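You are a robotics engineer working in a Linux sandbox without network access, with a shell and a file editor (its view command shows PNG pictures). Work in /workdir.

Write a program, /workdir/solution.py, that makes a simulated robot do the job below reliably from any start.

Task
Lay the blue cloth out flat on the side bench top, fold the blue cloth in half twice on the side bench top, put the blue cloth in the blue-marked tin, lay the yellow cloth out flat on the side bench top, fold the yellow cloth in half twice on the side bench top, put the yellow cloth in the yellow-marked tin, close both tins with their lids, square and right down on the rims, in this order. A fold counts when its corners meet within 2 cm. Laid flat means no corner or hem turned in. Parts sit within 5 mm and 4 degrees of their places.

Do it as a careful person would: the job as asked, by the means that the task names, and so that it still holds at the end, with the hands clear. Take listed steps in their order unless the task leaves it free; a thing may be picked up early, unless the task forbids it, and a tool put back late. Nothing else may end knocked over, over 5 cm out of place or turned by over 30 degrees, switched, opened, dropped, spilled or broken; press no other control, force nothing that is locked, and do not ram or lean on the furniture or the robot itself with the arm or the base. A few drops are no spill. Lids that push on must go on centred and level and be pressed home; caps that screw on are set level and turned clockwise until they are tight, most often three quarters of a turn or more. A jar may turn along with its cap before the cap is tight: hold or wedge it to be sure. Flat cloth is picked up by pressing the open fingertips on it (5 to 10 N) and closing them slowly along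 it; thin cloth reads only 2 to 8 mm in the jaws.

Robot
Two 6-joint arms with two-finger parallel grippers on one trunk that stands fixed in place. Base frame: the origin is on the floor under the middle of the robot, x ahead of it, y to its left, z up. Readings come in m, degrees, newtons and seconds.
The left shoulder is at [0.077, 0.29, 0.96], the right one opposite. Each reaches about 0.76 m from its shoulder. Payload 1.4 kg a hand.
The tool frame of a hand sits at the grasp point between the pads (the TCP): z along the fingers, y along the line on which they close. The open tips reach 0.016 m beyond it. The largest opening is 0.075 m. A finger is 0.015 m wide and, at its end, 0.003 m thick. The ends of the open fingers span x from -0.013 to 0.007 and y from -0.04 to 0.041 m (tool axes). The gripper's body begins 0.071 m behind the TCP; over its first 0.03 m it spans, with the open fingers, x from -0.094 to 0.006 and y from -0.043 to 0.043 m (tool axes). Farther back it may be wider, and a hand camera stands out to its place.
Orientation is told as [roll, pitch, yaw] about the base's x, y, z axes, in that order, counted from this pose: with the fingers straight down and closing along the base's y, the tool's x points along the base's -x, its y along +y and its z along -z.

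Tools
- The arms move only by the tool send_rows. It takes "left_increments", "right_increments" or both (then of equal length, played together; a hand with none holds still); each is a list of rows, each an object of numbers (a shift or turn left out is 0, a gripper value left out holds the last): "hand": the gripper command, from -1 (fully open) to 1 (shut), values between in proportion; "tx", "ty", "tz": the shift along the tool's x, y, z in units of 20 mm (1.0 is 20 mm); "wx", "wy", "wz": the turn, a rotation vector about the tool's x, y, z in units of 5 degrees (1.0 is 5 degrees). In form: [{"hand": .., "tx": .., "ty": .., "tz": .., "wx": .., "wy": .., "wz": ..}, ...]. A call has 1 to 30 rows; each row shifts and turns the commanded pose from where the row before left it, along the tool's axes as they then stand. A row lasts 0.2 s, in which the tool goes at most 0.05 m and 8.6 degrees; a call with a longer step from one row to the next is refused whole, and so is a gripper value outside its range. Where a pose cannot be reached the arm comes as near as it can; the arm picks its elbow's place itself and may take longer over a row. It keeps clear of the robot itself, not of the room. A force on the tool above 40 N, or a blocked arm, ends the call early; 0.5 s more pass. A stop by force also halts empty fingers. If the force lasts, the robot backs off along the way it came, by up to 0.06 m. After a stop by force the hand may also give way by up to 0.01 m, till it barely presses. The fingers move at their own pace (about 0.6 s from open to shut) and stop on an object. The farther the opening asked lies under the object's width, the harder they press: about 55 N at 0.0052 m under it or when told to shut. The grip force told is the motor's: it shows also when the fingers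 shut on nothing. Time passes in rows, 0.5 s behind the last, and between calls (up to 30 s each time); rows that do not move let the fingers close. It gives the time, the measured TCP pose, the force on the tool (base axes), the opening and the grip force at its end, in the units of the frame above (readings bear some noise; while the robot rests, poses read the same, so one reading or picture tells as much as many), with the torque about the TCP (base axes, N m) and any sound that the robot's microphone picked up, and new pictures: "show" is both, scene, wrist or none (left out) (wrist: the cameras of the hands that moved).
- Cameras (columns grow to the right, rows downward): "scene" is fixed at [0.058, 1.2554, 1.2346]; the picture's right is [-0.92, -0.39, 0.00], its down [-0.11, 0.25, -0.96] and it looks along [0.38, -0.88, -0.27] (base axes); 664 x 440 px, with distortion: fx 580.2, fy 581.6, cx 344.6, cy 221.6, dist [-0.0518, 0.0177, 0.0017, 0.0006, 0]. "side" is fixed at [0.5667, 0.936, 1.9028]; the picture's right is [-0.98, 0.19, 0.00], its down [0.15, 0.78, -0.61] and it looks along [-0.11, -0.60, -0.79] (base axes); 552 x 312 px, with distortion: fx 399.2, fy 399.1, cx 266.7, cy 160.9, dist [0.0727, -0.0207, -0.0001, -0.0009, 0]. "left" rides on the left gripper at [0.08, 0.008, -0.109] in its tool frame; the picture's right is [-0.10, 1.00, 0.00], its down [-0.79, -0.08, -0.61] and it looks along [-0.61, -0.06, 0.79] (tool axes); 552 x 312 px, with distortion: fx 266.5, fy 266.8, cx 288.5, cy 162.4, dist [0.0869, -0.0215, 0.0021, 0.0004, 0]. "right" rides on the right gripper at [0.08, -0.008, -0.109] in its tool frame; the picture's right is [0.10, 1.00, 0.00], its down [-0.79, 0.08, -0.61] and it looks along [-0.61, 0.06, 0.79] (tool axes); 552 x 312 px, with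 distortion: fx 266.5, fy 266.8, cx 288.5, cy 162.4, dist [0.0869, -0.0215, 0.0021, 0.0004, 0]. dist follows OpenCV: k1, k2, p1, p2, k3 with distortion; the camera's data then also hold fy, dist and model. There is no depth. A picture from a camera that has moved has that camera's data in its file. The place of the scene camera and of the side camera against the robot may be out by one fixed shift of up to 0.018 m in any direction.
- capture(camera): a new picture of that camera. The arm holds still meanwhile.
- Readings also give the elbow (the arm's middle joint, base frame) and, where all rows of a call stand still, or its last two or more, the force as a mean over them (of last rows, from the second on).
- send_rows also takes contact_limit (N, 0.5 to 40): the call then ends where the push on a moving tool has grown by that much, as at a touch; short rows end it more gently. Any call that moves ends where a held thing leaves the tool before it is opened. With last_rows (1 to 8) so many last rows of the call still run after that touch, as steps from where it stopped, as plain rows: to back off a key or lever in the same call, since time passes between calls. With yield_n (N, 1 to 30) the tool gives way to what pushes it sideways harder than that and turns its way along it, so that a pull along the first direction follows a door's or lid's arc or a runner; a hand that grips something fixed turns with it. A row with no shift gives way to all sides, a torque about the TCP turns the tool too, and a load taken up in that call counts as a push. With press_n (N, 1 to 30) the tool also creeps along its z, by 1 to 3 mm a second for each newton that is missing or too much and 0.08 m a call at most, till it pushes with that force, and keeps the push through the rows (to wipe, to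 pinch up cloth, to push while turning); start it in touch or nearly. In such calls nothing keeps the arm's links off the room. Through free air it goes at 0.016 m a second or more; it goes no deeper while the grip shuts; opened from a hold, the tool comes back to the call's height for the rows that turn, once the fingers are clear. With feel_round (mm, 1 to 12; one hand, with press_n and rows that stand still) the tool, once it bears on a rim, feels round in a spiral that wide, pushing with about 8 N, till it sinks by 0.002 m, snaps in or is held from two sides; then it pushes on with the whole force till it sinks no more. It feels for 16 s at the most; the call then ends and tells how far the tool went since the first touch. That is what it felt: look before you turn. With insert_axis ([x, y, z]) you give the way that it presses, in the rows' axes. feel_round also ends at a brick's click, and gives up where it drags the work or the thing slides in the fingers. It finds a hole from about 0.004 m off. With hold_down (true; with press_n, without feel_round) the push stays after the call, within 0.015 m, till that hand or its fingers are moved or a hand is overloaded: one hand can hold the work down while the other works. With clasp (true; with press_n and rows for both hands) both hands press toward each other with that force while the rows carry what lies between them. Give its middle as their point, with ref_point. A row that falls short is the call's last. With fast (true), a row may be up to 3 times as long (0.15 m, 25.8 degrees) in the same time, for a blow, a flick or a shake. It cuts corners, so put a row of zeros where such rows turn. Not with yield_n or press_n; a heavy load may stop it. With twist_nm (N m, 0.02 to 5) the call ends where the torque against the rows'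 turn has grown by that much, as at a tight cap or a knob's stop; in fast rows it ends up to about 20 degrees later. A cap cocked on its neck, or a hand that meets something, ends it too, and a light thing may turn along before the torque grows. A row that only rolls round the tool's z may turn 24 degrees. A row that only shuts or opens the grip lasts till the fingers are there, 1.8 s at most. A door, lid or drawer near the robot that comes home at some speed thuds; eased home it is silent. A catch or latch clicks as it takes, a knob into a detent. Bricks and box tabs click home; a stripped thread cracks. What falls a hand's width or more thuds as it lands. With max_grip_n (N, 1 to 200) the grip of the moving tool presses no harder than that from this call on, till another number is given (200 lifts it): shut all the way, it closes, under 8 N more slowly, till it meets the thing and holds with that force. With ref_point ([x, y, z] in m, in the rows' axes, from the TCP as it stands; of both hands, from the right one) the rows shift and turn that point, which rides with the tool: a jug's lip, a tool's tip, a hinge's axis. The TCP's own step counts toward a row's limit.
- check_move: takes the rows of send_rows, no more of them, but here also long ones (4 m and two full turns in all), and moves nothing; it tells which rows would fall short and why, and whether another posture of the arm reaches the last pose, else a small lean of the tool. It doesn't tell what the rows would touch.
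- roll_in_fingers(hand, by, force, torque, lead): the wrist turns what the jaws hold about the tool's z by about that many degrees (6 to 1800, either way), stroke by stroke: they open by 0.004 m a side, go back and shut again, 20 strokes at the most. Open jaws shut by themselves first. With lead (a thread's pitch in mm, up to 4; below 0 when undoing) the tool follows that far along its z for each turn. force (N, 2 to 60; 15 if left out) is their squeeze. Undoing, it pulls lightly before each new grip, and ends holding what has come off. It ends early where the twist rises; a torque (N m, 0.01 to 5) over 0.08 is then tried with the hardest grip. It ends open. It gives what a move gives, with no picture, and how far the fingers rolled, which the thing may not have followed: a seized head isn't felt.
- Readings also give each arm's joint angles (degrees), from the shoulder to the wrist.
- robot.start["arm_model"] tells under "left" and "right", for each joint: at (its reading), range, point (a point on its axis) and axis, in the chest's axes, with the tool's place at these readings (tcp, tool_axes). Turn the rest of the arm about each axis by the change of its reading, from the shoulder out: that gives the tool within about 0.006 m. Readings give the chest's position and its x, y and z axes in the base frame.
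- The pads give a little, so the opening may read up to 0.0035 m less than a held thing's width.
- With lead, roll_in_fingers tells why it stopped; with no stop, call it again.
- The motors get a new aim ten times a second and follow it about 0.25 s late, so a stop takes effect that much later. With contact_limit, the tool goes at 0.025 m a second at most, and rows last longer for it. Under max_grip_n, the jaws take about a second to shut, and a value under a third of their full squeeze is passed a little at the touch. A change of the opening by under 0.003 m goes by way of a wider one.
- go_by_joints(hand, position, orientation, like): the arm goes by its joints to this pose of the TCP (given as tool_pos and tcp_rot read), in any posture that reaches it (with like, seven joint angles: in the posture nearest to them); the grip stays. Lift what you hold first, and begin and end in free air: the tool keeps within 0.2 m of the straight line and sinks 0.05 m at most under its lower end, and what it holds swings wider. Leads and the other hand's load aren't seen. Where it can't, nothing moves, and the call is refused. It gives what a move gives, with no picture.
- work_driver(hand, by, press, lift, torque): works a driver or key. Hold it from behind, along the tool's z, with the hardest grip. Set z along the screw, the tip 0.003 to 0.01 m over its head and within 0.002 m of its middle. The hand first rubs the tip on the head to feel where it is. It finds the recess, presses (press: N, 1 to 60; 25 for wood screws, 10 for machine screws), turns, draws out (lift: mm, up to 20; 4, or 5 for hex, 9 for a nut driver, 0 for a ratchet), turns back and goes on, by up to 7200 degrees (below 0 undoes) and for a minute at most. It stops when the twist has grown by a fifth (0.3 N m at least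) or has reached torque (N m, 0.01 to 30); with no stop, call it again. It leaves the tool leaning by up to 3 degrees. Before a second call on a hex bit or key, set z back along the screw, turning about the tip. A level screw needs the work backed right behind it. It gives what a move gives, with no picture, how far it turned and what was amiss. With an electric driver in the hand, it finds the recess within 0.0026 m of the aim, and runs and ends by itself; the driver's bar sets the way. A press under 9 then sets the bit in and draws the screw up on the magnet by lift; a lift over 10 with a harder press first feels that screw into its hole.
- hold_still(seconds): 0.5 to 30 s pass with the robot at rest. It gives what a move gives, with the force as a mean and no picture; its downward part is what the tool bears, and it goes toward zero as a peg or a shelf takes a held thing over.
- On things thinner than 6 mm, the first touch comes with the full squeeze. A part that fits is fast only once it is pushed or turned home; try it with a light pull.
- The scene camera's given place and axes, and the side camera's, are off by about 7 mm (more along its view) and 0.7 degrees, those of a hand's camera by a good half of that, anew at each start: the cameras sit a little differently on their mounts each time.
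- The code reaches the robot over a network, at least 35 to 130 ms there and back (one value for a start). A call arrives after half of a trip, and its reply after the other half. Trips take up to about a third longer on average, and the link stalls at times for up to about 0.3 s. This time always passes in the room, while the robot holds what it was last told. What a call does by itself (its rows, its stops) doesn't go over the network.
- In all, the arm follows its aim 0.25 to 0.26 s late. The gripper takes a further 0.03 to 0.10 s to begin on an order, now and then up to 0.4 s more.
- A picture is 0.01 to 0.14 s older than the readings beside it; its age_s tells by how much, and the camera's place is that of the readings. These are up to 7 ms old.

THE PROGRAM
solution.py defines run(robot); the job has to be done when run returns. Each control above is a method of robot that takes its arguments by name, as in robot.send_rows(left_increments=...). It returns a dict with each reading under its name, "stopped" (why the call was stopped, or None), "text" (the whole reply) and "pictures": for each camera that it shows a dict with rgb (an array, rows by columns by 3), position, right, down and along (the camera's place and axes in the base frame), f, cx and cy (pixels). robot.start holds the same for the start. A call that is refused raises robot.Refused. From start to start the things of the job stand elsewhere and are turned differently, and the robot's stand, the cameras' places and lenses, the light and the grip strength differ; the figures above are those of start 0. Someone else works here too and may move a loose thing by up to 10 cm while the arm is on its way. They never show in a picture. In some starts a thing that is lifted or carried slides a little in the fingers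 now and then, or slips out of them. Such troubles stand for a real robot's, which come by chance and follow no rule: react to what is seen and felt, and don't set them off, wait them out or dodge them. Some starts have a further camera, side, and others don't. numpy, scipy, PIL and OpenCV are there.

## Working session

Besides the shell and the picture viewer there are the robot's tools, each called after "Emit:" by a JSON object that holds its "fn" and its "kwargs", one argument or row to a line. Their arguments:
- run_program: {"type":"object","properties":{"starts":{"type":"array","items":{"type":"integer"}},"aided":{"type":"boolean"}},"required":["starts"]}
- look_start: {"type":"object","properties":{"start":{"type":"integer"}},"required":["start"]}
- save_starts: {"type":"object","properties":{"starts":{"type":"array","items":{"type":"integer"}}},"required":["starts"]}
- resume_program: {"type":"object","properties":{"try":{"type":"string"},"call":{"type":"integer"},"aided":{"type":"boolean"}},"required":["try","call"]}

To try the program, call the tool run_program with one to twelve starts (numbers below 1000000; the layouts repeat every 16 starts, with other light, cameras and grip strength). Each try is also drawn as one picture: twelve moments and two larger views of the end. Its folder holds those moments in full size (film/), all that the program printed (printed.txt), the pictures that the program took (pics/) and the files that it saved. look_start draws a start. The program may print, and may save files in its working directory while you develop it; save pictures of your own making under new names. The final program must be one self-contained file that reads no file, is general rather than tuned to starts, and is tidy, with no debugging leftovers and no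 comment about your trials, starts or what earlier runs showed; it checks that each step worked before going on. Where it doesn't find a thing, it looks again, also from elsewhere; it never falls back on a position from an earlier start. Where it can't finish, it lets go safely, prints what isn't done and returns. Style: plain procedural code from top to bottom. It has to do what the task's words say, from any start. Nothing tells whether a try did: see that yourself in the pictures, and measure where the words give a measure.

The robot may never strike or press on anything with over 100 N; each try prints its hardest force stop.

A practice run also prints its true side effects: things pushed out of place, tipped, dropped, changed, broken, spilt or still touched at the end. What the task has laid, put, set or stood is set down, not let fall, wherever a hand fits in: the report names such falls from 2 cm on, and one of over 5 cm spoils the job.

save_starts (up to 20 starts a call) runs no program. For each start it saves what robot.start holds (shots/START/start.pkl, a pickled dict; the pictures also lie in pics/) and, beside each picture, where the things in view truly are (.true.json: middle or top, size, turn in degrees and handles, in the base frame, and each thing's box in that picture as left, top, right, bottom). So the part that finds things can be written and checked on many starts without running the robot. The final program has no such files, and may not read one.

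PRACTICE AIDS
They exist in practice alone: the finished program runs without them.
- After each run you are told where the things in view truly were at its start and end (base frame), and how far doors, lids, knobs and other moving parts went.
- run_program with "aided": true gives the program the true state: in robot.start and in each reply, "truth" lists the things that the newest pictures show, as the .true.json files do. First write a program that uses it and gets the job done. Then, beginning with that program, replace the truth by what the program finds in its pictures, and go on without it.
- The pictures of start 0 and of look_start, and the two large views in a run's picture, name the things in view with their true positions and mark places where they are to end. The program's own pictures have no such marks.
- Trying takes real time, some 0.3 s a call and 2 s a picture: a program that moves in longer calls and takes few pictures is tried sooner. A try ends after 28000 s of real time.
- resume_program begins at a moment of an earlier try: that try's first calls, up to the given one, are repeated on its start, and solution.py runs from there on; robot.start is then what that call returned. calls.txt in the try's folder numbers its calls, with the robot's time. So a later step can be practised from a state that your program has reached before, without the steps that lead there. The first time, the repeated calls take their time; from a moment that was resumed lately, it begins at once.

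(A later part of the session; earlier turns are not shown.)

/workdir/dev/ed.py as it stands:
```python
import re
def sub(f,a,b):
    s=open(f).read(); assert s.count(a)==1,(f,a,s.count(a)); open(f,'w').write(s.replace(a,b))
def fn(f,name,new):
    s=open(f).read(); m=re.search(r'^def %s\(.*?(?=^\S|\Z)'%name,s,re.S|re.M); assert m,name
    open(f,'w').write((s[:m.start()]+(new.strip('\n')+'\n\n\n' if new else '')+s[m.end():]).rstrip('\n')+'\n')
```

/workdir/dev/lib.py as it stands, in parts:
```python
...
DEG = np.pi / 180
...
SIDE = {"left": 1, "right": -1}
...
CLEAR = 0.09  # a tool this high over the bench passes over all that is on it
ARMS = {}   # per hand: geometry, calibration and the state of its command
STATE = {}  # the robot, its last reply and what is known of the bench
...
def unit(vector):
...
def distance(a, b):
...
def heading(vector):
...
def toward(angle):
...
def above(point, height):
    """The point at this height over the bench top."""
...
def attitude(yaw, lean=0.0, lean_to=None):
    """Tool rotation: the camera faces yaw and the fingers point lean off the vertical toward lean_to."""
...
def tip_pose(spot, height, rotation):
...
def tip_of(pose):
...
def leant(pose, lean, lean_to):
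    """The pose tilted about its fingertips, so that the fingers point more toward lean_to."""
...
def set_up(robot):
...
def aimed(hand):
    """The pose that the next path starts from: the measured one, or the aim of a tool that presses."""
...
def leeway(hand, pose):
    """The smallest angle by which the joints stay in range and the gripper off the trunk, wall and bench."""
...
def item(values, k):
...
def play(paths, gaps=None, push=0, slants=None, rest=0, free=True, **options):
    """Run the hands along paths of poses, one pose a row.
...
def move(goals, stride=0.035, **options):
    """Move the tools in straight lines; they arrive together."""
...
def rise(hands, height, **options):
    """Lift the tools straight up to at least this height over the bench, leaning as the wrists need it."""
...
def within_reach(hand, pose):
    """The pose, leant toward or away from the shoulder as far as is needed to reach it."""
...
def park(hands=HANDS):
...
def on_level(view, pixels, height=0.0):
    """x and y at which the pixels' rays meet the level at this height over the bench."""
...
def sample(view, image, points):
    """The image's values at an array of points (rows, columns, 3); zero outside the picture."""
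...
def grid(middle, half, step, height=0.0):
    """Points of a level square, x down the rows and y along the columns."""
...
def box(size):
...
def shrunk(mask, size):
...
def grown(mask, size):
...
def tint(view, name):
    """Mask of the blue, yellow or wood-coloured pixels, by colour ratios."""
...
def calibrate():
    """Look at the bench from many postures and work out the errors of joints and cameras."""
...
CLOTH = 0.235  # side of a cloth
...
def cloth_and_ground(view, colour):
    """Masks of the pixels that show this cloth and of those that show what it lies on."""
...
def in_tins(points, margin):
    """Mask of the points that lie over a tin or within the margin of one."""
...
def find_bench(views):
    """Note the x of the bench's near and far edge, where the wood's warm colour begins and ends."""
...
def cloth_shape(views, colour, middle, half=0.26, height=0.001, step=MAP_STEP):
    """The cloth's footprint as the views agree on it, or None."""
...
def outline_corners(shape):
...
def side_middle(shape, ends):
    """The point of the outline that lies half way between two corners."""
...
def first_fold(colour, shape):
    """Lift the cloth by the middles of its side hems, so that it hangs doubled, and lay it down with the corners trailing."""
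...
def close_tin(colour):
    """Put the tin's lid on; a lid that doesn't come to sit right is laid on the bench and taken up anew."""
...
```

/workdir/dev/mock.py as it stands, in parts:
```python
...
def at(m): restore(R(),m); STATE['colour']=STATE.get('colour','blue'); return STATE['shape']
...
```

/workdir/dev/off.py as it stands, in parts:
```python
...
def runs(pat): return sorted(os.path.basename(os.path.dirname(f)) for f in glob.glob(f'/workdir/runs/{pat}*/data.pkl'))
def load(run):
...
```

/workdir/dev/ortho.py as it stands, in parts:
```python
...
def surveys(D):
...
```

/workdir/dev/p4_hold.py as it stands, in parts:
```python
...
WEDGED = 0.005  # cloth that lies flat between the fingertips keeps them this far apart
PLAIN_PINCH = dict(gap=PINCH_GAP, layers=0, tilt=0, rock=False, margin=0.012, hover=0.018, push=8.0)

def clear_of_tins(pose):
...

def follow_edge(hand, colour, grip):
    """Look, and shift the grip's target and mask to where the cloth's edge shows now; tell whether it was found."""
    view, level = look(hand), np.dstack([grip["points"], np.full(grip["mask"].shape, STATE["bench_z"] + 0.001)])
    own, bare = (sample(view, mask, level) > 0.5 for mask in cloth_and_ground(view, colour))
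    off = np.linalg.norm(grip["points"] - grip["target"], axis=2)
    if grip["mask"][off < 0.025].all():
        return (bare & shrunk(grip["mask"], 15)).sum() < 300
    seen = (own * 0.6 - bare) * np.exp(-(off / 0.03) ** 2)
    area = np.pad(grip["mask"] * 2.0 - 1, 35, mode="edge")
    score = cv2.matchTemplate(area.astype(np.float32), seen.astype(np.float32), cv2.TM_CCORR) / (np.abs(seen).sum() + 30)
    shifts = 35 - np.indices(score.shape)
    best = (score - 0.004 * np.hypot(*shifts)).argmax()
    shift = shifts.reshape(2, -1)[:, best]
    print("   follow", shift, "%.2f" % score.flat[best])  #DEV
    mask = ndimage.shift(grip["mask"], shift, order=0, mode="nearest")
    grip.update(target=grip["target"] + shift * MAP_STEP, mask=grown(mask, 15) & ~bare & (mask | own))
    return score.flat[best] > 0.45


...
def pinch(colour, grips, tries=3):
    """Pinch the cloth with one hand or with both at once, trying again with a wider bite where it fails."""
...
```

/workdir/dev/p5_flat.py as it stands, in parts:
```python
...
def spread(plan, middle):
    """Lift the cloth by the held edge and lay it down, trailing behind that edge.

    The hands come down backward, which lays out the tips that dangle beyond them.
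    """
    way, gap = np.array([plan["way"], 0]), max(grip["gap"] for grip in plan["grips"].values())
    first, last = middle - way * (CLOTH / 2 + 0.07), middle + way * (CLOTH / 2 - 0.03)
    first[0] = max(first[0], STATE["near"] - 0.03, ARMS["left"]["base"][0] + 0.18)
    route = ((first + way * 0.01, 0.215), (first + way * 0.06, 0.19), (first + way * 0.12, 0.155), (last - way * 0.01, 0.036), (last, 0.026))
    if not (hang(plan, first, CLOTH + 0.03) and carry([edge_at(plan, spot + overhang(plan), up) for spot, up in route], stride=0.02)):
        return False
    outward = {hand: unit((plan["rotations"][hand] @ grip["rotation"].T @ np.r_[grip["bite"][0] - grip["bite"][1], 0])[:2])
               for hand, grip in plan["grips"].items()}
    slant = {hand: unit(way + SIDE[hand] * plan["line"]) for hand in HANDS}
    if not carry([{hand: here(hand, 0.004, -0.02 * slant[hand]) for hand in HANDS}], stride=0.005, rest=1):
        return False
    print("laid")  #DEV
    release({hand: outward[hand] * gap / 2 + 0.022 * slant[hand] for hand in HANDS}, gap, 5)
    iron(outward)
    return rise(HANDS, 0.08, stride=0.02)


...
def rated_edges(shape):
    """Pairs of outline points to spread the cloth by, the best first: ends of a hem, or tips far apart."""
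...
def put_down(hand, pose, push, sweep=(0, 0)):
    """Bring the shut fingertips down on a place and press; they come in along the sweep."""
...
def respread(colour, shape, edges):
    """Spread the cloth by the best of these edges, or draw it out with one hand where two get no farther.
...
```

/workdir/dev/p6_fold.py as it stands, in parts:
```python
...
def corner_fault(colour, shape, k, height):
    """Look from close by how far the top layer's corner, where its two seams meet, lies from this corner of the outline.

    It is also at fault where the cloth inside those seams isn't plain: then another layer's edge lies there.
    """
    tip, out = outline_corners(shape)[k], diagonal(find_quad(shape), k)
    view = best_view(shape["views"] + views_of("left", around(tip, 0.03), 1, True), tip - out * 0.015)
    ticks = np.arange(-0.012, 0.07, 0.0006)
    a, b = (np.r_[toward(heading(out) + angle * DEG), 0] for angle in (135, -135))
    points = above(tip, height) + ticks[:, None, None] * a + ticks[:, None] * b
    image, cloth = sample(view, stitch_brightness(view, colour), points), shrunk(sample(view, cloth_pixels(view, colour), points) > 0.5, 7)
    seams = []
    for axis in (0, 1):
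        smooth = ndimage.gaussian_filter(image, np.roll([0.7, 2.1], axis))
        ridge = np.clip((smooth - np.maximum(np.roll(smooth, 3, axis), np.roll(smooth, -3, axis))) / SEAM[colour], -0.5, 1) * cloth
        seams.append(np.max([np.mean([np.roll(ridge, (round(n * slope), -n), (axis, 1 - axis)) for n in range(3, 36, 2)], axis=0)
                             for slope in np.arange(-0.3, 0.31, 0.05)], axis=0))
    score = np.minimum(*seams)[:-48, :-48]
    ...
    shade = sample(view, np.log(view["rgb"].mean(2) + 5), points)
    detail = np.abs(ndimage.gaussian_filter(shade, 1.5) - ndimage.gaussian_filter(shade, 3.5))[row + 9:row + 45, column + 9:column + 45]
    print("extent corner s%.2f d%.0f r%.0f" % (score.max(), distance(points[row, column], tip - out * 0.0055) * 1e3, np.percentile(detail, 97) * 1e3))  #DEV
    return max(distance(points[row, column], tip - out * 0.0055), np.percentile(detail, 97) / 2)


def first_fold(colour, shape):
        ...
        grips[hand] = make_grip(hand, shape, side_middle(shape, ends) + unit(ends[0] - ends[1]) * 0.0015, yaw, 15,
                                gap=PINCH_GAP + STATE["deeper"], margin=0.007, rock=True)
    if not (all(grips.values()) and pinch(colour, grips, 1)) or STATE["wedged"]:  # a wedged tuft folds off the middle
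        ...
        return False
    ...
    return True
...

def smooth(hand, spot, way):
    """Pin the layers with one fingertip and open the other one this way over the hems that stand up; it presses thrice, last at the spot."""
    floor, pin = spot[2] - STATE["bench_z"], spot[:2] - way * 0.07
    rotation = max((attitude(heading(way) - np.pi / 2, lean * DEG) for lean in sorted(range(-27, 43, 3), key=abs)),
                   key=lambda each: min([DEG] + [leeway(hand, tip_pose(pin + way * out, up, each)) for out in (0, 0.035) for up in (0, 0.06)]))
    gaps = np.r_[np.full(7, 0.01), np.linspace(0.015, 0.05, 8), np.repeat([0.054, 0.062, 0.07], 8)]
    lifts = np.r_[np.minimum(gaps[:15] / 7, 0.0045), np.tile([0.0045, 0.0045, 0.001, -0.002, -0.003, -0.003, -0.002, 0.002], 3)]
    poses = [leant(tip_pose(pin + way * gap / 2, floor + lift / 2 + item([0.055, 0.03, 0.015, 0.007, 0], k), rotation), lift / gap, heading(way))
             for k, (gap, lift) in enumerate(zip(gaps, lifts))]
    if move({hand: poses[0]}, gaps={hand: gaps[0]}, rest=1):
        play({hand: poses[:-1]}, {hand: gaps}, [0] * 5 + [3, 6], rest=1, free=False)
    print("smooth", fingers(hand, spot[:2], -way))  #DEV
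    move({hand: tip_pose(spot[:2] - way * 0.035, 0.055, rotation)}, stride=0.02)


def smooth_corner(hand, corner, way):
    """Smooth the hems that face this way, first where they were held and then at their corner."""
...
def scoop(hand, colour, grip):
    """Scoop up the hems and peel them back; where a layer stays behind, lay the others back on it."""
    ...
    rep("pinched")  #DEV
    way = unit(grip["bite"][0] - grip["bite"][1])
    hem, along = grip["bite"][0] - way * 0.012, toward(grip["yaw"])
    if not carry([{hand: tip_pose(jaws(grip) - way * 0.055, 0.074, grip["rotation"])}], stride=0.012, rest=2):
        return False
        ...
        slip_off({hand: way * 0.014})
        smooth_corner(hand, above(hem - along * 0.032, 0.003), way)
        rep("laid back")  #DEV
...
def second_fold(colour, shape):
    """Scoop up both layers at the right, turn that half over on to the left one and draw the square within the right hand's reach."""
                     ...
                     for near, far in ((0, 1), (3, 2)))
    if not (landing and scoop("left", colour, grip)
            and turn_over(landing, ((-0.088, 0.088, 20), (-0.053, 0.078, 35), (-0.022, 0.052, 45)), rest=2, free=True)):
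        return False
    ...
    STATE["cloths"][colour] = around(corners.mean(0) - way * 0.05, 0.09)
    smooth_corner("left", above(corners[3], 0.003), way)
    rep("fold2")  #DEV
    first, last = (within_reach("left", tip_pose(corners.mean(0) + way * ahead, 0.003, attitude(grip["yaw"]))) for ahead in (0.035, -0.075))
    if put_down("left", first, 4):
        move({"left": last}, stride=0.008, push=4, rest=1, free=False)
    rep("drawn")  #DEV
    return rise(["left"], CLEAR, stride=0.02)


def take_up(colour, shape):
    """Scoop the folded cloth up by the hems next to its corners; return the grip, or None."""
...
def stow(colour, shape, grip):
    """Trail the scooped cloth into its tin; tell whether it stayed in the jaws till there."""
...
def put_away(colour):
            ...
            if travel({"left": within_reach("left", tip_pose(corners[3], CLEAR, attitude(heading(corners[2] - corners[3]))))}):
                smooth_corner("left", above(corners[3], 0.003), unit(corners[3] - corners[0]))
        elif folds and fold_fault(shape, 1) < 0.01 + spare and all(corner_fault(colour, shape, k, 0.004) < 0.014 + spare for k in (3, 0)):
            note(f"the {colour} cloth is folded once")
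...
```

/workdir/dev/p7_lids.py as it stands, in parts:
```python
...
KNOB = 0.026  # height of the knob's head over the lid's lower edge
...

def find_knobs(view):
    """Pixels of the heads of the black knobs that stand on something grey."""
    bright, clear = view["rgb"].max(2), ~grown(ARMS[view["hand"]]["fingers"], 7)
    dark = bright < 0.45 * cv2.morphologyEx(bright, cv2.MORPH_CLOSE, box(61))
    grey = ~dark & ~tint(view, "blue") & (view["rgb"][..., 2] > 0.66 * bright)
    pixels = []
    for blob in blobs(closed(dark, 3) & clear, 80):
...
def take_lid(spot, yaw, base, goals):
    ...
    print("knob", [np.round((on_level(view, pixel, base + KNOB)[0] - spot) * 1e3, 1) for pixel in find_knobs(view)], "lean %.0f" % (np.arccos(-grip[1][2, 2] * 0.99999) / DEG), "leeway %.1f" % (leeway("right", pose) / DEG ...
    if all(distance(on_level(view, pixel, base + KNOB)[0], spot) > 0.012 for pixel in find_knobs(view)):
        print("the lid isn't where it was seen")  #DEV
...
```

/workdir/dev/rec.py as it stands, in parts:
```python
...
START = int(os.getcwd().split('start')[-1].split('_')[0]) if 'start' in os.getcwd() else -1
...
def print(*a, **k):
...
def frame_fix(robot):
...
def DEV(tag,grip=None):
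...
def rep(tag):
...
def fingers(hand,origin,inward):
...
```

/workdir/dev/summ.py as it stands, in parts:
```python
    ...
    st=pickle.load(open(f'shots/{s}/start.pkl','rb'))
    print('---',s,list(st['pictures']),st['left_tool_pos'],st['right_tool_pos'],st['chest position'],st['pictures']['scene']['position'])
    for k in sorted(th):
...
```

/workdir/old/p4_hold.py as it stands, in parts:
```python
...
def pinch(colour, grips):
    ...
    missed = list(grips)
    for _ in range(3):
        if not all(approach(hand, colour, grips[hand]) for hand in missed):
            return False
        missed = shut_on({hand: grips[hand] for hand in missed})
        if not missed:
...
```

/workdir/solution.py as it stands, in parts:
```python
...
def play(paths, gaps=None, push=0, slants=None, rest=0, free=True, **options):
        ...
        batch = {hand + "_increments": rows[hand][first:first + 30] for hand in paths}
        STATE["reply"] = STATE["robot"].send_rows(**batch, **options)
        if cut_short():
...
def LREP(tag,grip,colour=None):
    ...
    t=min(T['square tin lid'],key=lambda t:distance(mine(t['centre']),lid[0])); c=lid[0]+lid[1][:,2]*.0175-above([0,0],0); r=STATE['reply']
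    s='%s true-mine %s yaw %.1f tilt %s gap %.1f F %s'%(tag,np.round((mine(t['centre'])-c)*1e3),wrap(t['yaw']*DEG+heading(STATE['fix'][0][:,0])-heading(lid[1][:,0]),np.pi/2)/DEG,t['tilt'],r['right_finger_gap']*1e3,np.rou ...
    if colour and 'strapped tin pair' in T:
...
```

View /workdir/view/a.png

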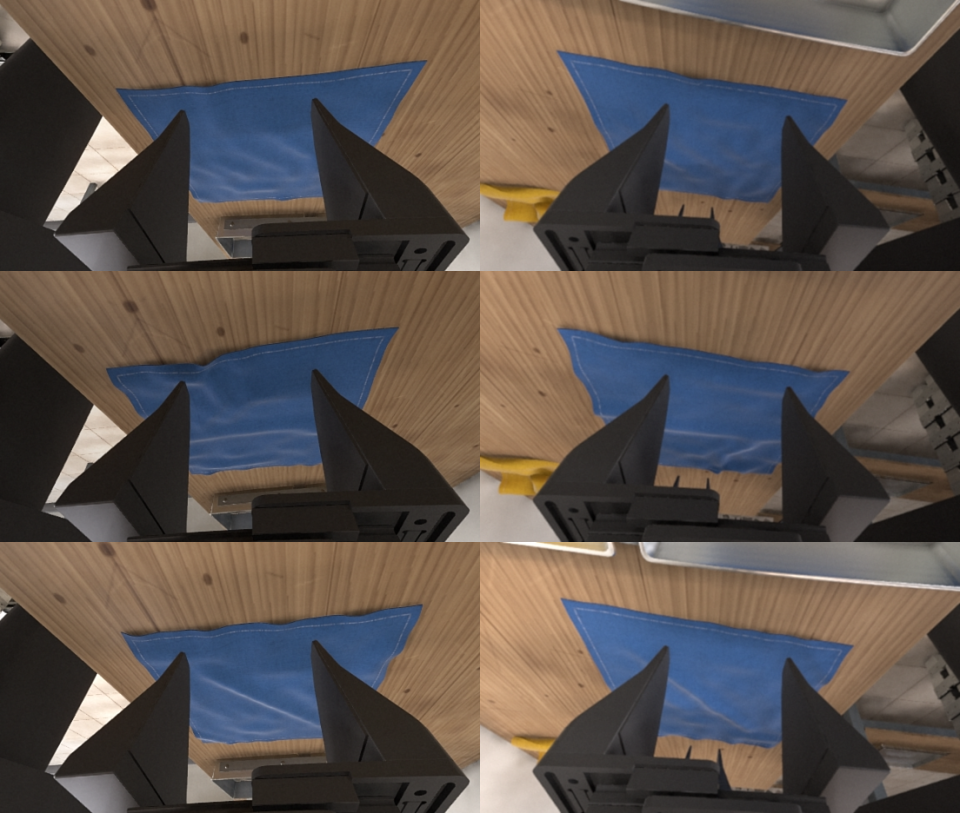

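```bash
cd /workdir/dev; cat > t_y.py <<'E'
from off import *
from ortho import surveys
import re
R={'left':[],'right':[]}
def hem_middle(view, colour, target, yaw):
    ticks = np.arange(-0.16, 0.16, 0.001)
    strips = np.array([[above(target + toward(yaw) * inward + toward(yaw + np.pi / 2) * tick, 0.001) for tick in ticks]
                       for inward in np.arange(0.01, 0.04, 0.004)])
    own, bare = (sample(view, mask, strips) > 0.5 for mask in cloth_and_ground(view, colour))
    ends = np.array([ticks[row][[0, -1]] for row, rest in zip(own, bare) if row.any() and rest[ticks < ticks[row][0]][-8:].any() and rest[ticks > ticks[row][-1]][:8].any()])
    return (np.median(ends.mean(1)),len(ends),np.median(np.diff(ends))) if len(ends) else (np.nan,0,0)
for r in runs('088')+runs('089'):
    D=load(r); S=surveys(D)
    if r[-2:] in('67','72'):
        last=None
        for v in D['views']:
            t=[x['top'] for x in v.get('truth') or [] if x['name']=='blue-marked tin']
            if t and t[0]!=last: last=t[0]; print(r,v['call'],last)
    for l in open(f'/workdir/runs/{r}/log.txt'):
        if '] fold1 pairs' not in l: continue
        c=int(l.split()[0][1:])
        V=[v for v in D['views'] if v['call']<c and 'follow_edge' in v['tag']][-2:]
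        s=[s for s in S if D['views'][s[0][-1]]['call']<V[0]['call']][-1]
        sh=cloth_shape([D['views'][j] for j in s[0]],*s[1],**s[2]); C=outline_corners(sh); out=[]
        T=lambda v:[np.array(t['own_corners']) for t in v['truth'] if t['name']==V[0]['colour']+' cloth']
        A=T(V[0])[0]; B=[T(v) for v in D['views'] if v['call']>=c and T(v)]
        if not B: continue
        B=B[0][0]; o=np.argsort(-A[:,1])
        for v,e,p in zip(V,(C[[3,2]],C[[0,1]]),(o[:2],o[2:])):
            p=p[np.argsort(A[p,0])]; d=(B[p[1],0]-B[p[0],0])*1e3
            t=side_middle(sh,e); yaw=heading(e[1]-e[0])-SIDE[v['hand']]*np.pi/2
            m,n,L=hem_middle(v,v['colour'],t,yaw); m*=1e3*SIDE[v['hand']]
            out.append('%s mid %5.1f n%d L%.0f d %3.0f'%(v['hand'][0],m,n,L*1e3,d)); R[v['hand']].append((m,d))
        print(r[9:],*out,sep=' | ')
for h in R:
    a=np.array(R[h]); a=a[np.isfinite(a[:,0])]; print(h,np.median(a,0),np.polyfit(*a.T,1),a[:,1].std(),np.median(a[:,1]+2*a[:,0]),(a[:,1]+2*a[:,0]).std())
E
python3 t_y.py 2>&1 | grep -v Warn; head -12 ../runs/089_start67/log.txt | cut -c1-220; head -6 ../runs/089_start66/log.txt | cut -c1-220
```

```text
48 | l mid   3.5 n8 L242 d  -4 | r mid  -3.0 n8 L243 d   9
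48 | l mid   2.5 n8 L246 d   3 | r mid  -2.0 n8 L248 d  10
50 | l mid  -1.5 n8 L245 d -20 | r mid  -3.0 n8 L242 d   5
50 | l mid  -0.7 n8 L247 d   4 | r mid  -4.8 n8 L245 d   2
50 | l mid   0.5 n8 L249 d   1 | r mid  -2.0 n8 L246 d   7
51 | l mid   1.0 n8 L240 d -10 | r mid  -1.5 n8 L246 d   2
51 | l mid   1.0 n8 L249 d   2 | r mid  -3.5 n8 L246 d   8
55 | l mid   3.0 n8 L244 d   3 | r mid  -2.3 n8 L246 d   8
55 | l mid   0.0 n8 L244 d   3 | r mid   2.0 n8 L246 d -20
57 | l mid  -6.2 n8 L252 d   1 | r mid   9.0 n6 L240 d -19
57 | l mid   nan n0 L0 d  -9 | r mid   8.5 n8 L239 d -19
58 | l mid  -3.0 n7 L243 d  -1 | r mid  -2.0 n8 L243 d  14
60 | l mid  -0.2 n8 L244 d   6 | r mid   nan n0 L0 d   3
61 | l mid   1.0 n8 L246 d   3 | r mid  -1.3 n8 L247 d   5
62 | l mid  -1.7 n8 L243 d   5 | r mid  -6.3 n8 L245 d   7
63 | l mid  -1.0 n8 L246 d   3 | r mid  -2.0 n8 L244 d   7
69 | l mid   0.0 n8 L238 d  -6 | r mid  -3.8 n8 L232 d  -6
69 | l mid   1.3 n8 L247 d  -5 | r mid  -1.8 n8 L246 d  10
64 | l mid   0.5 n8 L245 d  10 | r mid  -2.0 n8 L240 d  -4
64 | l mid   1.0 n8 L243 d   9 | r mid  -3.8 n8 L237 d   5
65 | l mid  -1.7 n8 L246 d   0 | r mid  -2.3 n8 L245 d   4
65 | l mid  -1.0 n8 L250 d   2 | r mid   0.2 n8 L248 d   7
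66 | l mid   1.5 n8 L247 d   4 | r mid   1.0 n8 L245 d  15
66 | l mid   3.0 n8 L242 d   6 | r mid  -3.0 n8 L239 d   0
089_start67 2 [0.404, -0.22, 0.733]
089_start67 346 [0.401, -0.226, 0.733]
67 | l mid   0.5 n8 L243 d   6 | r mid  12.0 n8 L247 d -27
67 | l mid  -2.5 n8 L237 d  15 | r mid  14.7 n8 L243 d -27
67 | l mid   0.3 n8 L244 d  10 | r mid  12.0 n8 L248 d -25
68 | l mid  -0.7 n8 L244 d   3 | r mid   2.0 n8 L240 d -10
68 | l mid  -0.7 n8 L245 d   7 | r mid  -1.5 n8 L244 d   6
70 | l mid  -0.5 n8 L245 d   1 | r mid  -3.0 n8 L253 d   1
70 | l mid   2.5 n8 L247 d   1 | r mid  -4.3 n8 L246 d   2
71 | l mid   1.5 n8 L243 d   3 | r mid  -2.5 n8 L247 d  -1
71 | l mid  -0.5 n8 L244 d  -1 | r mid  -1.0 n8 L244 d  12
089_start72 2 [0.304, -0.22, 0.733]
089_start72 591 [0.302, -0.247, 0.733]
73 | l mid   nan n0 L0 d   7 | r mid  -2.8 n8 L247 d   3
73 | l mid   1.3 n8 L237 d   5 | r mid  -1.5 n8 L245 d  20
74 | l mid  -1.0 n8 L243 d   3 | r mid  -0.5 n8 L247 d  10
76 | l mid   2.0 n8 L244 d   8 | r mid  -3.0 n8 L244 d   3
76 | l mid   2.3 n8 L242 d  11 | r mid  -4.0 n8 L247 d   1
78 | l mid  -1.5 n8 L243 d -19 | r mid   1.0 n8 L244 d   5
78 | l mid  -1.7 n8 L247 d   0 | r mid   0.2 n8 L244 d  11
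left [0.125 3.   ] [0.522 1.847] 6.915997753813097 3.0000000000002807 8.355211354998957
right [-2.  5.] [-1.889  0.507] 11.646389817975434 -1.0000000000002238 7.30204460122758
[60 98s 233r] calibrated on 846 sightings, misfit 0.28, bench top at 0.730
[79 158s 294r] state open 0.36 top 49 sides [ 47.  99. 169. 218.] diag [254.  86.] z [ 1.  1. 19.  1.]
[80 160s 295r] MARK round 80
[80 160s 295r] plan: way -1 cost 5.3
[85 172s 306r]    follow [18 20] 0.97
[92 186s 346r]   pinch right [0.41 0.17] yaw 9 lean 50 corner 2 off 40 gap 1.5 tilt 0.4 outer 3,4.0 inner 4,4.0 F -2,11 T -0.06
[97 193s 372r]    follow [  1 -11] 0.80
[102 207s 421r] move cut short: stopped in row 20 (left hand): the held thing left the tool; the commanded pose is now the measured one
[105 210s 442r]   pinch left [0.35 0.32] yaw 51 lean 0 corner 3 off 25 gap 1.8 tilt 0.5 outer -1,0.2 inner 1,0.2 F 2,7 T -0.02
[110 222s 490r] taut at 0.143 of 0.158
[112 229s 518r] laid
[131 255s 566r] state open 0.78 top 19 sides [161. 216. 150. 169.] diag [289. 195.] z [1. 1. 7. 1.]
[60 104s 224r] calibrated on 1273 sightings, misfit 0.29, bench top at 0.731
[79 167s 291r] state open 0.42 top 50 sides [ 93.  94. 181. 205.] diag [270.  82.] z [1. 1. 1. 3.]
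[80 168s 292r] MARK round 80
[80 168s 292r] plan: way -1 cost 1.5
[85 178s 301r]    follow [0 2] 0.98
[92 194s 331r]   pinch right [0.35 0.09] yaw -7 lean 15 corner 2 off 15 gap 1.8 tilt -0.6 outer -3,-0.3 inner -1,-0.4 F -2,11 T 0.02
```

```bash
cd /workdir/dev; cat > t_y.py <<'E'
from off import *
import re
for r in runs('088')+runs('089'):
    L=open(f'/workdir/runs/{r}/log.txt').read().splitlines()
    for i,l in enumerate(L):
        if '] tin [' in l:
            t=np.array([float(x) for x in l.split('tin [')[1].strip(']').split()]); out=[]
            for m in L[i-8:i-1]:
                g=re.search(r'\] (in|off|smoothed) all (\d+) at (\[.*?\]) (\[\[.*\]\])',m)
                if g and g[1]!='in': c=np.array(eval(g[4]))+np.r_[np.array(eval(g[3]))-t,0]; c=c[np.argsort(-c[:,2])]; out.append('%s x%d y%s z%s'%(g[2],c[:,0].mean(),c[:,1].astype(int).tolist(),c[:2,2].astype(int).tolist()))
            print(r[9:],' | '.join(out).replace(', ',','))
D=load('089_start72')
for n in range(555,592):
    c=D['calls'][n]; o=c['out']
    if c['name']=='send_rows' and o['right_tool_pos'][1]<-.03 and o['right_tool_pos'][2]<.85: print(n+1,c['by'][-4:-1],np.round(o['right_tool_pos'],3),np.round(o['right_tcp_rot']),np.round(o['right_contact_force']))
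D=load('089_start67')
for n in range(306,346):
    c=D['calls'][n]; o=c['out']
    if c['name']=='send_rows' and o['right_tool_pos'][1]<-.03 and o['right_tool_pos'][2]<.82: print(n+1,c['by'][-4:-1],np.round(o['right_tool_pos'],3),np.round(o['right_tcp_rot']),np.round(o['right_contact_force']))
E
python3 t_y.py; sed -n '/^def stow/,/^def lies_in/p' ../runs/088_start63/solution.py | diff - <(sed -n '/^def stow/,/^def lies_in/p' p6_fold.py)
```

```text
48 39 x-52 y[23,40,45,41] z[37,28] | 21 x-50 y[28,36,38,34] z[23,8] | 21 x-44 y[27,35,37,32] z[22,8]
50 13 x-51 y[46,49,53,47] z[18,8] | 8 x-55 y[49,52,54,48] z[12,8] | 8 x-55 y[46,50,51,45] z[11,8]
51 23 x-39 y[64,65,64,60] z[23,21] | 9 x-40 y[65,66,66,63] z[11,9] | 8 x-40 y[57,58,60,57] z[11,10]
55 29 x-62 y[30,37,45,44] z[29,27] | 15 x-62 y[38,41,45,48] z[16,13] | 12 x-61 y[39,42,47,45] z[14,12]
60 19 x-56 y[41,49,50,44] z[23,23] | 11 x-58 y[54,48,54,51] z[14,13] | 10 x-53 y[54,46,53,50] z[13,12]
61 23 x-52 y[51,57,60,56] z[29,29] | 10 x-59 y[53,59,58,55] z[15,10] | 9 x-61 y[52,59,56,54] z[14,11]
62 17 x-50 y[55,53,63,54] z[19,18] | 37 x-45 y[79,81,79,78] z[45,43] | 31 x-28 y[72,73,79,87] z[73,73]
63 16 x-54 y[47,51,53,45] z[28,17] | 13 x-55 y[67,69,65,70] z[16,5] | 13 x-60 y[69,71,72,68] z[18,8]
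64 42 x-48 y[15,17,36,43] z[34,33] | 23 x-52 y[51,50,57,39] z[24,24] | 22 x-49 y[57,57,65,45] z[23,23]
66 32 x-50 y[40,46,42,44] z[35,13] | 19 x-50 y[64,66,71,71] z[20,5] | 22 x-50 y[68,73,75,75] z[23,5]
70 22 x-56 y[45,41,51,47] z[25,24] | 13 x-54 y[61,57,64,59] z[16,15] | 13 x-55 y[62,67,69,65] z[16,16]
70 31 x-59 y[40,45,40,54] z[30,29] | 25 x-59 y[51,56,60,49] z[18,12] | 22 x-63 y[56,60,67,54] z[18,15]
71 27 x-49 y[40,41,52,48] z[28,28] | 21 x-48 y[60,61,69,69] z[23,23] | 21 x-45 y[67,65,75,74] z[24,23]
71 15 x-44 y[64,54,66,64] z[23,21] | 15 x-47 y[77,76,71,75] z[23,18] | 19 x-46 y[77,72,76,76] z[34,27]
73 19 x-43 y[55,59,59,55] z[23,16] | 9 x-45 y[67,70,68,63] z[13,12] | 10 x-43 y[72,76,75,69] z[12,12]
76 32 x-46 y[37,48,54,46] z[35,30] | 18 x-48 y[67,72,76,72] z[21,14] | 25 x-46 y[75,79,77,77] z[30,28]
76 19 x-56 y[35,47,38,48] z[17,15] | 13 x-61 y[50,55,60,59] z[12,11] | 17 x-60 y[68,58,70,69] z[11,10]
570 ['<genexpr>', 'approach', 'travel'] [ 0.338 -0.061  0.826] [ -1.   1. -32.] [-2.  0. -1.]
571 ['<genexpr>', 'approach', 'move'] [ 0.318 -0.039  0.802] [ -1.   0. -37.] [-0. -0.  0.]
581 ['respread', 'spread', 'carry'] [ 0.314 -0.058  0.77 ] [ 16.  14. -37.] [0. 3. 2.]
582 ['respread', 'spread', 'carry'] [ 0.334 -0.05   0.754] [ 20.  16. -36.] [-6. -2. 12.]
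583 ['respread', 'spread', 'release'] [ 0.333 -0.067  0.763] [ 29.  11. -32.] [2. 5. 9.]
584 ['respread', 'spread', 'iron'] [ 0.339 -0.064  0.765] [ 24.  16. -35.] [-5.  1. 21.]
585 ['spread', 'rise', 'move'] [ 0.343 -0.062  0.812] [ 25.  14. -36.] [-1.  0. -0.]
586 ['travel', 'rise', 'move'] [ 0.34  -0.064  0.822] [ 24.  15. -36.] [ 0. -0. -2.]
336 ['respread', 'spread', 'carry'] [ 0.333 -0.045  0.77 ] [  8.   9. -48.] [0. 2. 0.]
337 ['respread', 'spread', 'carry'] [ 0.346 -0.036  0.747] [ 11.  13. -47.] [-2. -1.  3.]
338 ['respread', 'spread', 'release'] [ 0.326 -0.059  0.751] [ 15.  12. -45.] [3. 4. 4.]
339 ['respread', 'spread', 'iron'] [ 0.323 -0.063  0.751] [ 13.  13. -46.] [-1.  1. 16.]
340 ['spread', 'rise', 'move'] [ 0.326 -0.059  0.809] [ 15.  12. -45.] [-0.  0. -1.]
341 ['travel', 'rise', 'move'] [ 0.323 -0.061  0.817] [ 14.  13. -45.] [-0.  0. -1.]
16,19c16
<     STATE["corner"] = spot + toward(square) * ends.min() + way * 0.05
<     for aside in (0.018, 0.03):
<         smooth("right", above(STATE["corner"] + toward(square) * aside - way * 0.004, 0.006), way)
<         rep("smoothed")  #DEV
---
>     smooth_corner("right", above(spot + toward(square) * (ends.min() + 0.007) + way * 0.053, 0.006), way)
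```

```bash
cd /workdir/dev; for f in p[1-8]*.py; do cp $f ../old/${f%.py}_n.py; done; python3 - <<'E'
from ed import *
fn('p6_fold.py','smooth','''def smooth(hand, spot, way):
    """Pin the layers with one fingertip, open the other one this way over the hems that stand up, and press them flat at the spot."""
    floor, pin = spot[2] - STATE["bench_z"], spot[:2] - way * 0.07
    rotation = max((attitude(heading(way) - np.pi / 2, lean * DEG) for lean in sorted(range(-27, 43, 3), key=abs)),
                   key=lambda each: min([DEG] + [leeway(hand, tip_pose(pin + way * out, up, each)) for out in (0, 0.035) for up in (0, 0.06)]))
    gaps = np.r_[np.full(7, 0.01), np.linspace(0.015, 0.07, 12), 0.07, 0.07]
    lifts = np.r_[np.minimum(gaps[:-2] / 7, 0.0045), 0.002, -0.001]
    poses = [leant(tip_pose(pin + way * gap / 2, floor + lift / 2 + item([0.055, 0.03, 0.015, 0.007, 0], k), rotation), lift / gap, heading(way))
             for k, (gap, lift) in enumerate(zip(gaps, lifts))]
    if move({hand: poses[0]}, gaps={hand: gaps[0]}, rest=1):
        play({hand: poses}, {hand: gaps}, [0] * 5 + [3, 5], rest=3, free=False)
    print("smooth", fingers(hand, spot[:2], -way))  #DEV
    move({hand: tip_pose(spot[:2] - way * 0.035, 0.055, rotation)}, stride=0.02)
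''')
fn('p6_fold.py','smooth_corner','''def smooth_corner(hand, corner, way, distances):
    """Smooth the hems that face this way, at these distances from their corner."""
    for aside in distances:
        smooth(hand, corner + np.r_[toward(heading(way) - np.pi / 2) * aside - way * 0.006, 0], way)
        rep("smoothed")  #DEV


def draw(first, last, yaw):
    """Press the left hand's fingertips on the folded cloth and slide it from one place to another."""
    poses = [within_reach("left", tip_pose(spot, 0.003, attitude(yaw))) for spot in (first, last)]
    if put_down("left", poses[0], 4):
        move({"left": poses[1]}, stride=0.008, push=4, rest=1, free=False)
    rep("drawn")  #DEV
    return rise(["left"], CLEAR, stride=0.02)
''')
sub('p6_fold.py','smooth_corner(hand, above(hem - along * 0.032, 0.003), way)','smooth_corner(hand, above(grip["bite"][0] - way * 0.01 - along * 0.038, 0.003), way, (0.038, 0.016))')
sub('p6_fold.py','''    way = unit(grip["bite"][0] - grip["bite"][1])
    hem, along = grip["bite"][0] - way * 0.012, toward(grip["yaw"])
''','''    way, along = unit(grip["bite"][0] - grip["bite"][1]), toward(grip["yaw"])
''')
sub('p6_fold.py','''    smooth_corner("left", above(corners[3], 0.003), way)
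    rep("fold2")  #DEV
    first, last = (within_reach("left", tip_pose(corners.mean(0) + way * ahead, 0.003, attitude(grip["yaw"]))) for ahead in (0.035, -0.075))
    if put_down("left", first, 4):
        move({"left": last}, stride=0.008, push=4, rest=1, free=False)
    rep("drawn")  #DEV
    return rise(["left"], CLEAR, stride=0.02)
''','''    smooth_corner("left", above(corners[3], 0.003), way, (0.016,))
    return draw(corners.mean(0) + way * 0.035, corners.mean(0) - way * 0.075, grip["yaw"])
''')
sub('p6_fold.py','''    if not (landing and scoop("left", colour, grip)
''','''    if in_tins(corners[:2], 0.035).any() and not grip:
        return draw(corners.mean(0) + way * 0.08, corners.mean(0) + way * 0.105, heading(way) - np.pi / 2)
    if not (landing and scoop("left", colour, grip)
''')
sub('p6_fold.py','above(spot + toward(square) * (ends.min() + 0.007) + way * 0.053, 0.006), way)','above(spot + toward(square) * ends.min() + way * 0.053, 0.006), way, (0.018, 0.03))')
sub('p6_fold.py','unit(corners[3] - corners[0]))\n        elif','unit(corners[3] - corners[0]), (0.034, 0.016))\n        elif')
sub('p6_fold.py','''    detail = np.abs(ndimage.gaussian_filter(shade, 1.5) - ndimage.gaussian_filter(shade, 3.5))[row + 9:row + 45, column + 9:column + 45]
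''','''    shown = shrunk(sample(view, ~grown(ARMS[view["hand"]]["fingers"], 9), points) > 0.99, 21)
    detail = (np.abs(ndimage.gaussian_filter(shade, 1.5) - ndimage.gaussian_filter(shade, 3.5)) * shown)[row + 9:row + 45, column + 9:column + 45]
''')
sub('p6_fold.py','margin=0.007, rock=True)','margin=0.007, rock=True, centred=hand == "right")')
sub('p4_hold.py','rock=False, margin','rock=False, centred=False, margin')
sub('p4_hold.py','''def follow_edge(''','''def hem_middle(view, colour, grip):
    """The middle of the hem at the grip's target as this view shows it; the target itself if the hem's ends are hidden."""
    ticks, along = np.arange(-0.16, 0.16, 0.001), toward(grip["yaw"] + np.pi / 2)
    strips = np.array([[above(grip["target"] + toward(grip["yaw"]) * inward + along * tick, 0.001) for tick in ticks]
                       for inward in np.arange(0.01, 0.04, 0.004)])
    middles = []
    for own, bare in zip(*(sample(view, mask, strips) > 0.5 for mask in cloth_and_ground(view, colour))):
        if own.any() and abs(np.ptp(ticks[own]) - CLOTH) < 0.015:
            first, last = ticks[own][[0, -1]]
            if bare[ticks < first][-8:].any() and bare[ticks > last][:8].any():
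                middles.append((first + last) / 2)
    return grip["target"] + along * np.median(middles or [0])


def follow_edge(''')
sub('p4_hold.py','''    return score.flat[best] > 0.45''','''    if grip["centred"]:
        print("NOTE centred %.0f" % ((hem_middle(view, colour, grip) - grip["target"])[0] * 1e3))  #DEV
        grip["target"] = hem_middle(view, colour, grip)
    return score.flat[best] > 0.45''')
sub('p5_flat.py','''    first[0] = max(first[0]''','''    for _ in range(3):
        if not clear_of_tins(within_reach("right", tip_pose(last - [0, CLOTH / 2 + 0.005], 0.004, plan["rotations"]["right"]))):
            first, last = first + [0.009, 0.003], last + [0.009, 0.003]
    first[0] = max(first[0]''')
sub('p7_lids.py','''def find_knobs(view):''','''def dark_pixels(view):
    bright = view["rgb"].max(2)
    return bright < 0.45 * cv2.morphologyEx(bright, cv2.MORPH_CLOSE, box(61))


def find_knobs(view):''')
sub('p7_lids.py','''    bright, clear = view["rgb"].max(2), ~grown(ARMS[view["hand"]]["fingers"], 7)
    dark = bright < 0.45 * cv2.morphologyEx(bright, cv2.MORPH_CLOSE, box(61))
    grey = ~dark & ~tint(view, "blue") & (view["rgb"][..., 2] > 0.66 * bright)
''','''    dark, clear = dark_pixels(view), ~grown(ARMS[view["hand"]]["fingers"], 7)
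    grey = ~dark & ~tint(view, "blue") & (view["rgb"][..., 2] > 0.66 * view["rgb"].max(2))
''')
sub('p7_lids.py','''    if all(distance(on_level(view, pixel, base + KNOB)[0], spot) > 0.012 for pixel in find_knobs(view)):''',
'''    if sample(view, dark_pixels(view), grid(spot, 0.004, 0.002, base + KNOB)).mean() < 0.3:''')
E
grep -n "^CLOTH" p*.py; python3 build.py lib; cat > t_y.py <<'E'
from off import *
import re,glob
for r in runs('089')+runs('085'):
    L=open(f'/workdir/runs/{r}/log.txt').read().splitlines()
    if not any('] knob' in l for l in L): continue
    D=load(r); out=[]
    for i,l in enumerate(L):
        if '] knob' in l:
            c=int(l.split()[0][1:]); v=[v for v in D['views'] if v['call']==c][0]; res=[]
            for m in L[i-3:i]:
                if '] lid [' in m:
                    a,b=[np.array([float(x) for x in g.split()])/1e3 for g in re.findall(r'\[([-0-9. ]+)\]',m)[:2]]
                    res.append([round(float(sample(v,dark_pixels(v),grid(a+b+s,.004,.002,KNOB)).mean()),1) for s in ([0,0],[.025,0],[-.025,0],[0,.025],[0,-.025])])
            out.append(max(res))
    print(r,out)
E
python3 t_y.py; python3 build.py x_all; cat > /tmp/q4.py <<'E'
import pickle
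for r,m,k,h in (('089_start64',266,0,.004),('089_start66',771,0,.004),('089_start68',553,0,.004),('089_start78',817,3,.008)):
    sh=at(f'{r}/mark_{m}.pkl'); D=pickle.load(open(f'/workdir/runs/{r}/data.pkl','rb'))
    V=[dict(v,rgb=cv2.imdecode(v['png'],1)) for v in D['views'] if m<v['call']<m+8 and 'corner_fault' in v['tag']]
    views_of=lambda *a:V[-1:]
    print(len(V),corner_fault(STATE['colour'],sh,k,h))
sh=at('089_start68/mark_502.pkl'); print(second_fold('blue',sh),tip_of(aimed('left')))
sh=at('089_start72/mark_539.pkl'); respread('blue',sh,rated_edges(sh)[:8]); print(tip_of(aimed('right')),np.arccos(-aimed('right')[1][2,2])/DEG)
sh=at('087_start3/mark_245.pkl')
locate_tins=lambda:0; scoop=lambda h,c,g:pinch(c,{h:g},1)
g=take_up('blue',sh); print(stow('blue',sh,g))
sh=at('089_start70/mark_300.pkl'); print(second_fold('blue',sh))
E
python3 mock.py < /tmp/q4.py | grep -v "rock\|NOTE"; cat x_lid.py; tail -22 rec.py | cut -c1-200; cat build.py
```

```text
p3_cloth.py:4:CLOTH = 0.235  # side of a cloth
089_start70 [[0.9, 0.8, 0.5, 0.0, 0.0], [0.9, 0.5, 0.4, 0.0, 0.0], [1.0, 0.5, 0.6, 0.0, 0.0], [1.0, 0.8, 0.3, 0.0, 0.0], [0.9, 0.6, 0.4, 0.0, 0.0], [0.9, 0.9, 0.4, 0.0, 0.0], [1.0, 0.6, 0.3, 0.0, 0.0], [0.9, 0.9, 0.4, 0.0, 0.0], [0.9, 0.9, 0.4, 0.0, 0.0], [0.9, 0.6, 0.5, 0.0, 0.0], [1.0, 0.6, 0.3, 0.0, 0.0], [1.0, 0.7, 0.4, 0.0, 0.0], [0.9, 0.6, 0.5, 0.0, 0.0], [1.0, 0.4, 0.3, 0.0, 0.0], [0.9, 0.6, 0.4, 0.0, 0.0], [0.8, 0.8, 0.2, 0.0, 0.0], [1.0, 0.2, 0.0, 0.0, 0.0]]
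089_start71 [[1.0, 0.0, 0.6, 0.0, 0.0], [1.0, 0.1, 0.0, 0.0, 0.0]]
089_start76 [[1.0, 0.2, 0.0, 0.0, 0.0], [1.0, 0.0, 0.0, 0.0, 0.0]]
085_start41 [[0.8, 0.8, 0.8, 0.0, 0.0], [1.0, 0.0, 0.0, 0.0, 0.0]]

def run(robot):
    set_up(robot); calibrate(); frame_fix(robot); find_bench(STATE['survey']); park(['left'])
    for colour in ('yellow','blue'): print(colour,close_tin(colour))
    park()
        STATE['robot'].capture(camera=cam)
        for t in REC['truth'] or []: T.setdefault(t['name'],[]).append(t)
        if 'square tin lid' in T and 'strapped tin pair' in T: break
    if 'square tin lid' not in T: return print(tag,'no truth')
    t=min(T['square tin lid'],key=lambda t:distance(mine(t['centre']),lid[0])); c=lid[0]+lid[1][:,2]*.0175-above([0,0],0); r=STATE['reply']
    s='%s true-mine %s yaw %.1f tilt %s gap %.1f F %s'%(tag,np.round((mine(t['centre'])-c)*1e3),wrap(t['yaw']*DEG+heading(STATE['fix'][0][:,0])-heading(lid[1][:,0]),np.pi/2)/DEG,t['tilt'],r['right_fin
    if colour and 'strapped tin pair' in T:
        p=T['strapped tin pair'][0]; q=np.array(p['centre'][:2])+toward(p['yaw']*DEG+np.pi/2)*(.091 if colour=='yellow' else -.091)
        s+=' | off tin %s z %.0f yaw %.0f pair %s %s'%(np.round((t['centre'][:2]-q)*1e3),(t['centre'][2]-.7475)*1e3,wrap(t['yaw']-p['yaw'],90),p['centre'][:2],p['yaw'])
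    print(s)
def restore_at(robot,run,n):
    d=pickle.load(open(f'/workdir/runs/{run}/data.pkl','rb')); ARMS.update(d['ARMS']); STATE.update(d['STATE'],robot=robot,reply=robot.start,tried=[]); REC.update(base=n,resumed=True)
    k=n-d.get('base',0)
    while 'left_tool_pos' not in d['calls'][k-1]['out']: k-=1
    STATE['reply']=dict(d['calls'][k-1]['out'],text='')
    for h in HANDS: ARMS[h].update(command=d['calls'][k-1]['cmd'][h],going=np.zeros(6),gap=OPEN,adrift=False); take_reading(h)
    t=truth(STATE['colour']+' cloth'); c=mine(t['own_corners'])[:,:2]; STATE['cloths'][STATE['colour']]=around(c.mean(0),0.15)
def EAR(tag):
    n=STATE['colour']+' cloth'; t=truth(n,cam='scene',tag='ear '+tag) or truth(n)
    if not t: return
    c=mine(t['own_corners'])*1e3; k=1 if c[1,0]<c[3,0] else 3
    print(' ear',tag,'x %.0f z %.0f diag %.0f'%(c[k,0]-STATE['near']*1e3,c[k,2],np.linalg.norm(c[1]-c[3])),'lag',[round((tip_of(measured(h))-tip_of(aimed(h)))[0]*1e3) for h in HANDS])
import sys,glob
src=''.join(open(f).read() for f in sorted(glob.glob('/workdir/dev/p[0-9]_*.py')))
open('/workdir/dev/lib.py','w').write(src)
if len(sys.argv)>1 and sys.argv[1]=='lib': sys.exit()
if len(sys.argv)>1:
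    src+=open('/workdir/dev/rec.py').read()+open(f'/workdir/dev/{sys.argv[1]}.py').read()+'''
_run = run
def run(robot):
    try: _run(Rec(robot))
    except Exception: print(traceback.format_exc()); builtins.print('CRASH', traceback.format_exc()[-300:])
    finally: dump()
'''
if len(sys.argv)==1: src='\n'.join(l for l in src.split('\n') if not l.endswith('#DEV'))
open('/workdir/solution.py','w').write(src.rstrip()+'\n'); compile(src,'s','exec')Traceback (most recent call last):
  File "/workdir/dev/mock.py", line 19, in <module>
    exec(sys.stdin.read())
    ~~~~^^^^^^^^^^^^^^^^^^
  File "<string>", line 12, in <module>
  File "<string>", line 1784, in second_fold
  File "<string>", line 1039, in follow_edge
  File "<string>", line 740, in cloth_and_ground
TypeError: 'NoneType' object is not subscriptable
```

```bash
cd /workdir/dev; python3 - <<'E'
from ed import *
sub('p4_hold.py','abs(np.ptp(ticks[own]) - CLOTH) < 0.015','0.97 < np.ptp(ticks[own]) / CLOTH < 1.11')
sub('p7_lids.py','base + KNOB)).mean() < 0.3','base + KNOB)).mean() < 0.5')
E
cat > x_mix.py <<'E'

LIMIT=760
def OVER(): return STATE['reply']['time']>LIMIT
_whole=run
def run(robot):
    if START not in (70,83,81,89): return _whole(robot)
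    set_up(robot); calibrate(); frame_fix(robot); find_bench(STATE['survey']); park(['left'])
    for colour in ('yellow','blue'): print(colour,close_tin(colour))
    park()
E
python3 build.py x_mix; sed -i '$d' /tmp/q4.py; cat >> /tmp/q4.py <<'E'
sh=at('089_start67/mark_262.pkl'); D=pickle.load(open('/workdir/runs/089_start67/data.pkl','rb'))
V={v['hand']:dict(v,rgb=cv2.imdecode(v['png'],1)) for v in D['views'] if 262<v['call']<275 and 'follow_edge' in v['tag']}
import lib,inspect; exec(inspect.getsource(lib.follow_edge)); look=lambda h:V[h]
print(first_fold('blue',sh))
E
python3 mock.py < /tmp/q4.py | grep -v "rock\|NOTE t"
```

```text
[0 488s 0r] extent corner s1.00 d6 r12
[0 488s 0r] 2 0.006379393923934005
[0 1503s 0r] extent corner s1.00 d7 r12
[0 1503s 0r] 2 0.007423594956683382
[0 1007s 0r] extent corner s1.00 d2 r15
[0 1007s 0r] 2 0.007499254
[0 1491s 1r] extent corner s0.56 d3 r70
[0 1491s 1r] 1 0.034910828
[0 942s 1r] drawn no truth
[0 943s 1r] True [0.398 0.18  0.808]
[0 1086s 2r] plan: way -1 cost 6.3
[0 1101s 2r]   pinch left [0.31 0.06] yaw 61 lean 0 corner 0 off nan gap 2.0 tilt -0.0 outer -1,-0.0 inner 1,-0.0 F -3,0 T 0.02
[0 1116s 2r]   pinch right [ 0.32 -0.08] yaw -35 lean 0 corner 0 off nan gap 2.0 tilt -0.0 outer -1,-0.0 inner 1,-0.0 F 0,1 T 0.04
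[0 1146s 2r] taut at 0.309 of 0.309
[0 1153s 2r] laid
[0 1160s 2r] [ 0.321 -0.143  0.796] 0.03366953602062487
[0 472s 3r]   pinch right [0.38 0.09] yaw -9 lean 15 corner 0 off nan gap 2.0 tilt 5.7 outer -1,-0.1 inner 1,0.1 F -0,0 T -0.01
[0 487s 3r] in no truth
[0 490s 3r] off no truth
[0 497s 3r] smooth gap 70.0 tilt 0.8 outer 0,5.0 inner 70,6.0 F -0,0 T -0.01
[0 498s 3r] smoothed no truth
[0 505s 3r] smooth gap 70.0 tilt 0.8 outer 0,5.0 inner 70,6.0 F -0,0 T -0.01
[0 506s 3r] smoothed no truth
[0 506s 3r] stowed no truth
[0 506s 3r] tin [ 401. -211.]
[0 506s 3r] True
[0 514s 3r]   pinch left [0.41 0.18] yaw -88 lean 15 corner 0 off nan gap 2.0 tilt 0.0 outer -1,-0.0 inner 1,-0.0 F -3,0 T 0.06
[0 514s 3r]   pinch right [ 0.42 -0.06] yaw 92 lean 15 corner 0 off nan gap 2.0 tilt -0.0 outer -1,-0.0 inner 1,-0.0 F 2,0 T 0.02
[0 532s 3r] taut at 0.317 of 0.317
[0 542s 3r] fold1 no truth
[0 542s 3r] True
```

```bash
cd /workdir/dev; python3 - <<'E'
from ed import *
sub('p5_flat.py','''    first, last = middle - way * (CLOTH / 2 + 0.07), middle + way * (CLOTH / 2 - 0.03)
    for _ in range(3):
        if not clear_of_tins(within_reach("right", tip_pose(last - [0, CLOTH / 2 + 0.005], 0.004, plan["rotations"]["right"]))):
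            first, last = first + [0.009, 0.003], last + [0.009, 0.003]
''','''    last = middle + way * (CLOTH / 2 - 0.03)
    while in_tins(last - [0, CLOTH / 2], 0.038):
        last[1] += 0.004
    for _ in range(3):
        if not clear_of_tins(within_reach("right", tip_pose(last - [0, CLOTH / 2 + 0.005], 0.004, plan["rotations"]["right"]))):
            last += [0.009, 0.003]
    first = last - way * (CLOTH + 0.04)
''')
E
sed -i 's/LIMIT=760/LIMIT=730/' x_mix.py; python3 build.py x_mix; python3 mock.py < /tmp/q4.py | grep -A1 "laid"
```

```text
[0 1152s 2r] laid
[0 1160s 2r] [ 0.295 -0.12   0.796] 0.03249422621521868
```

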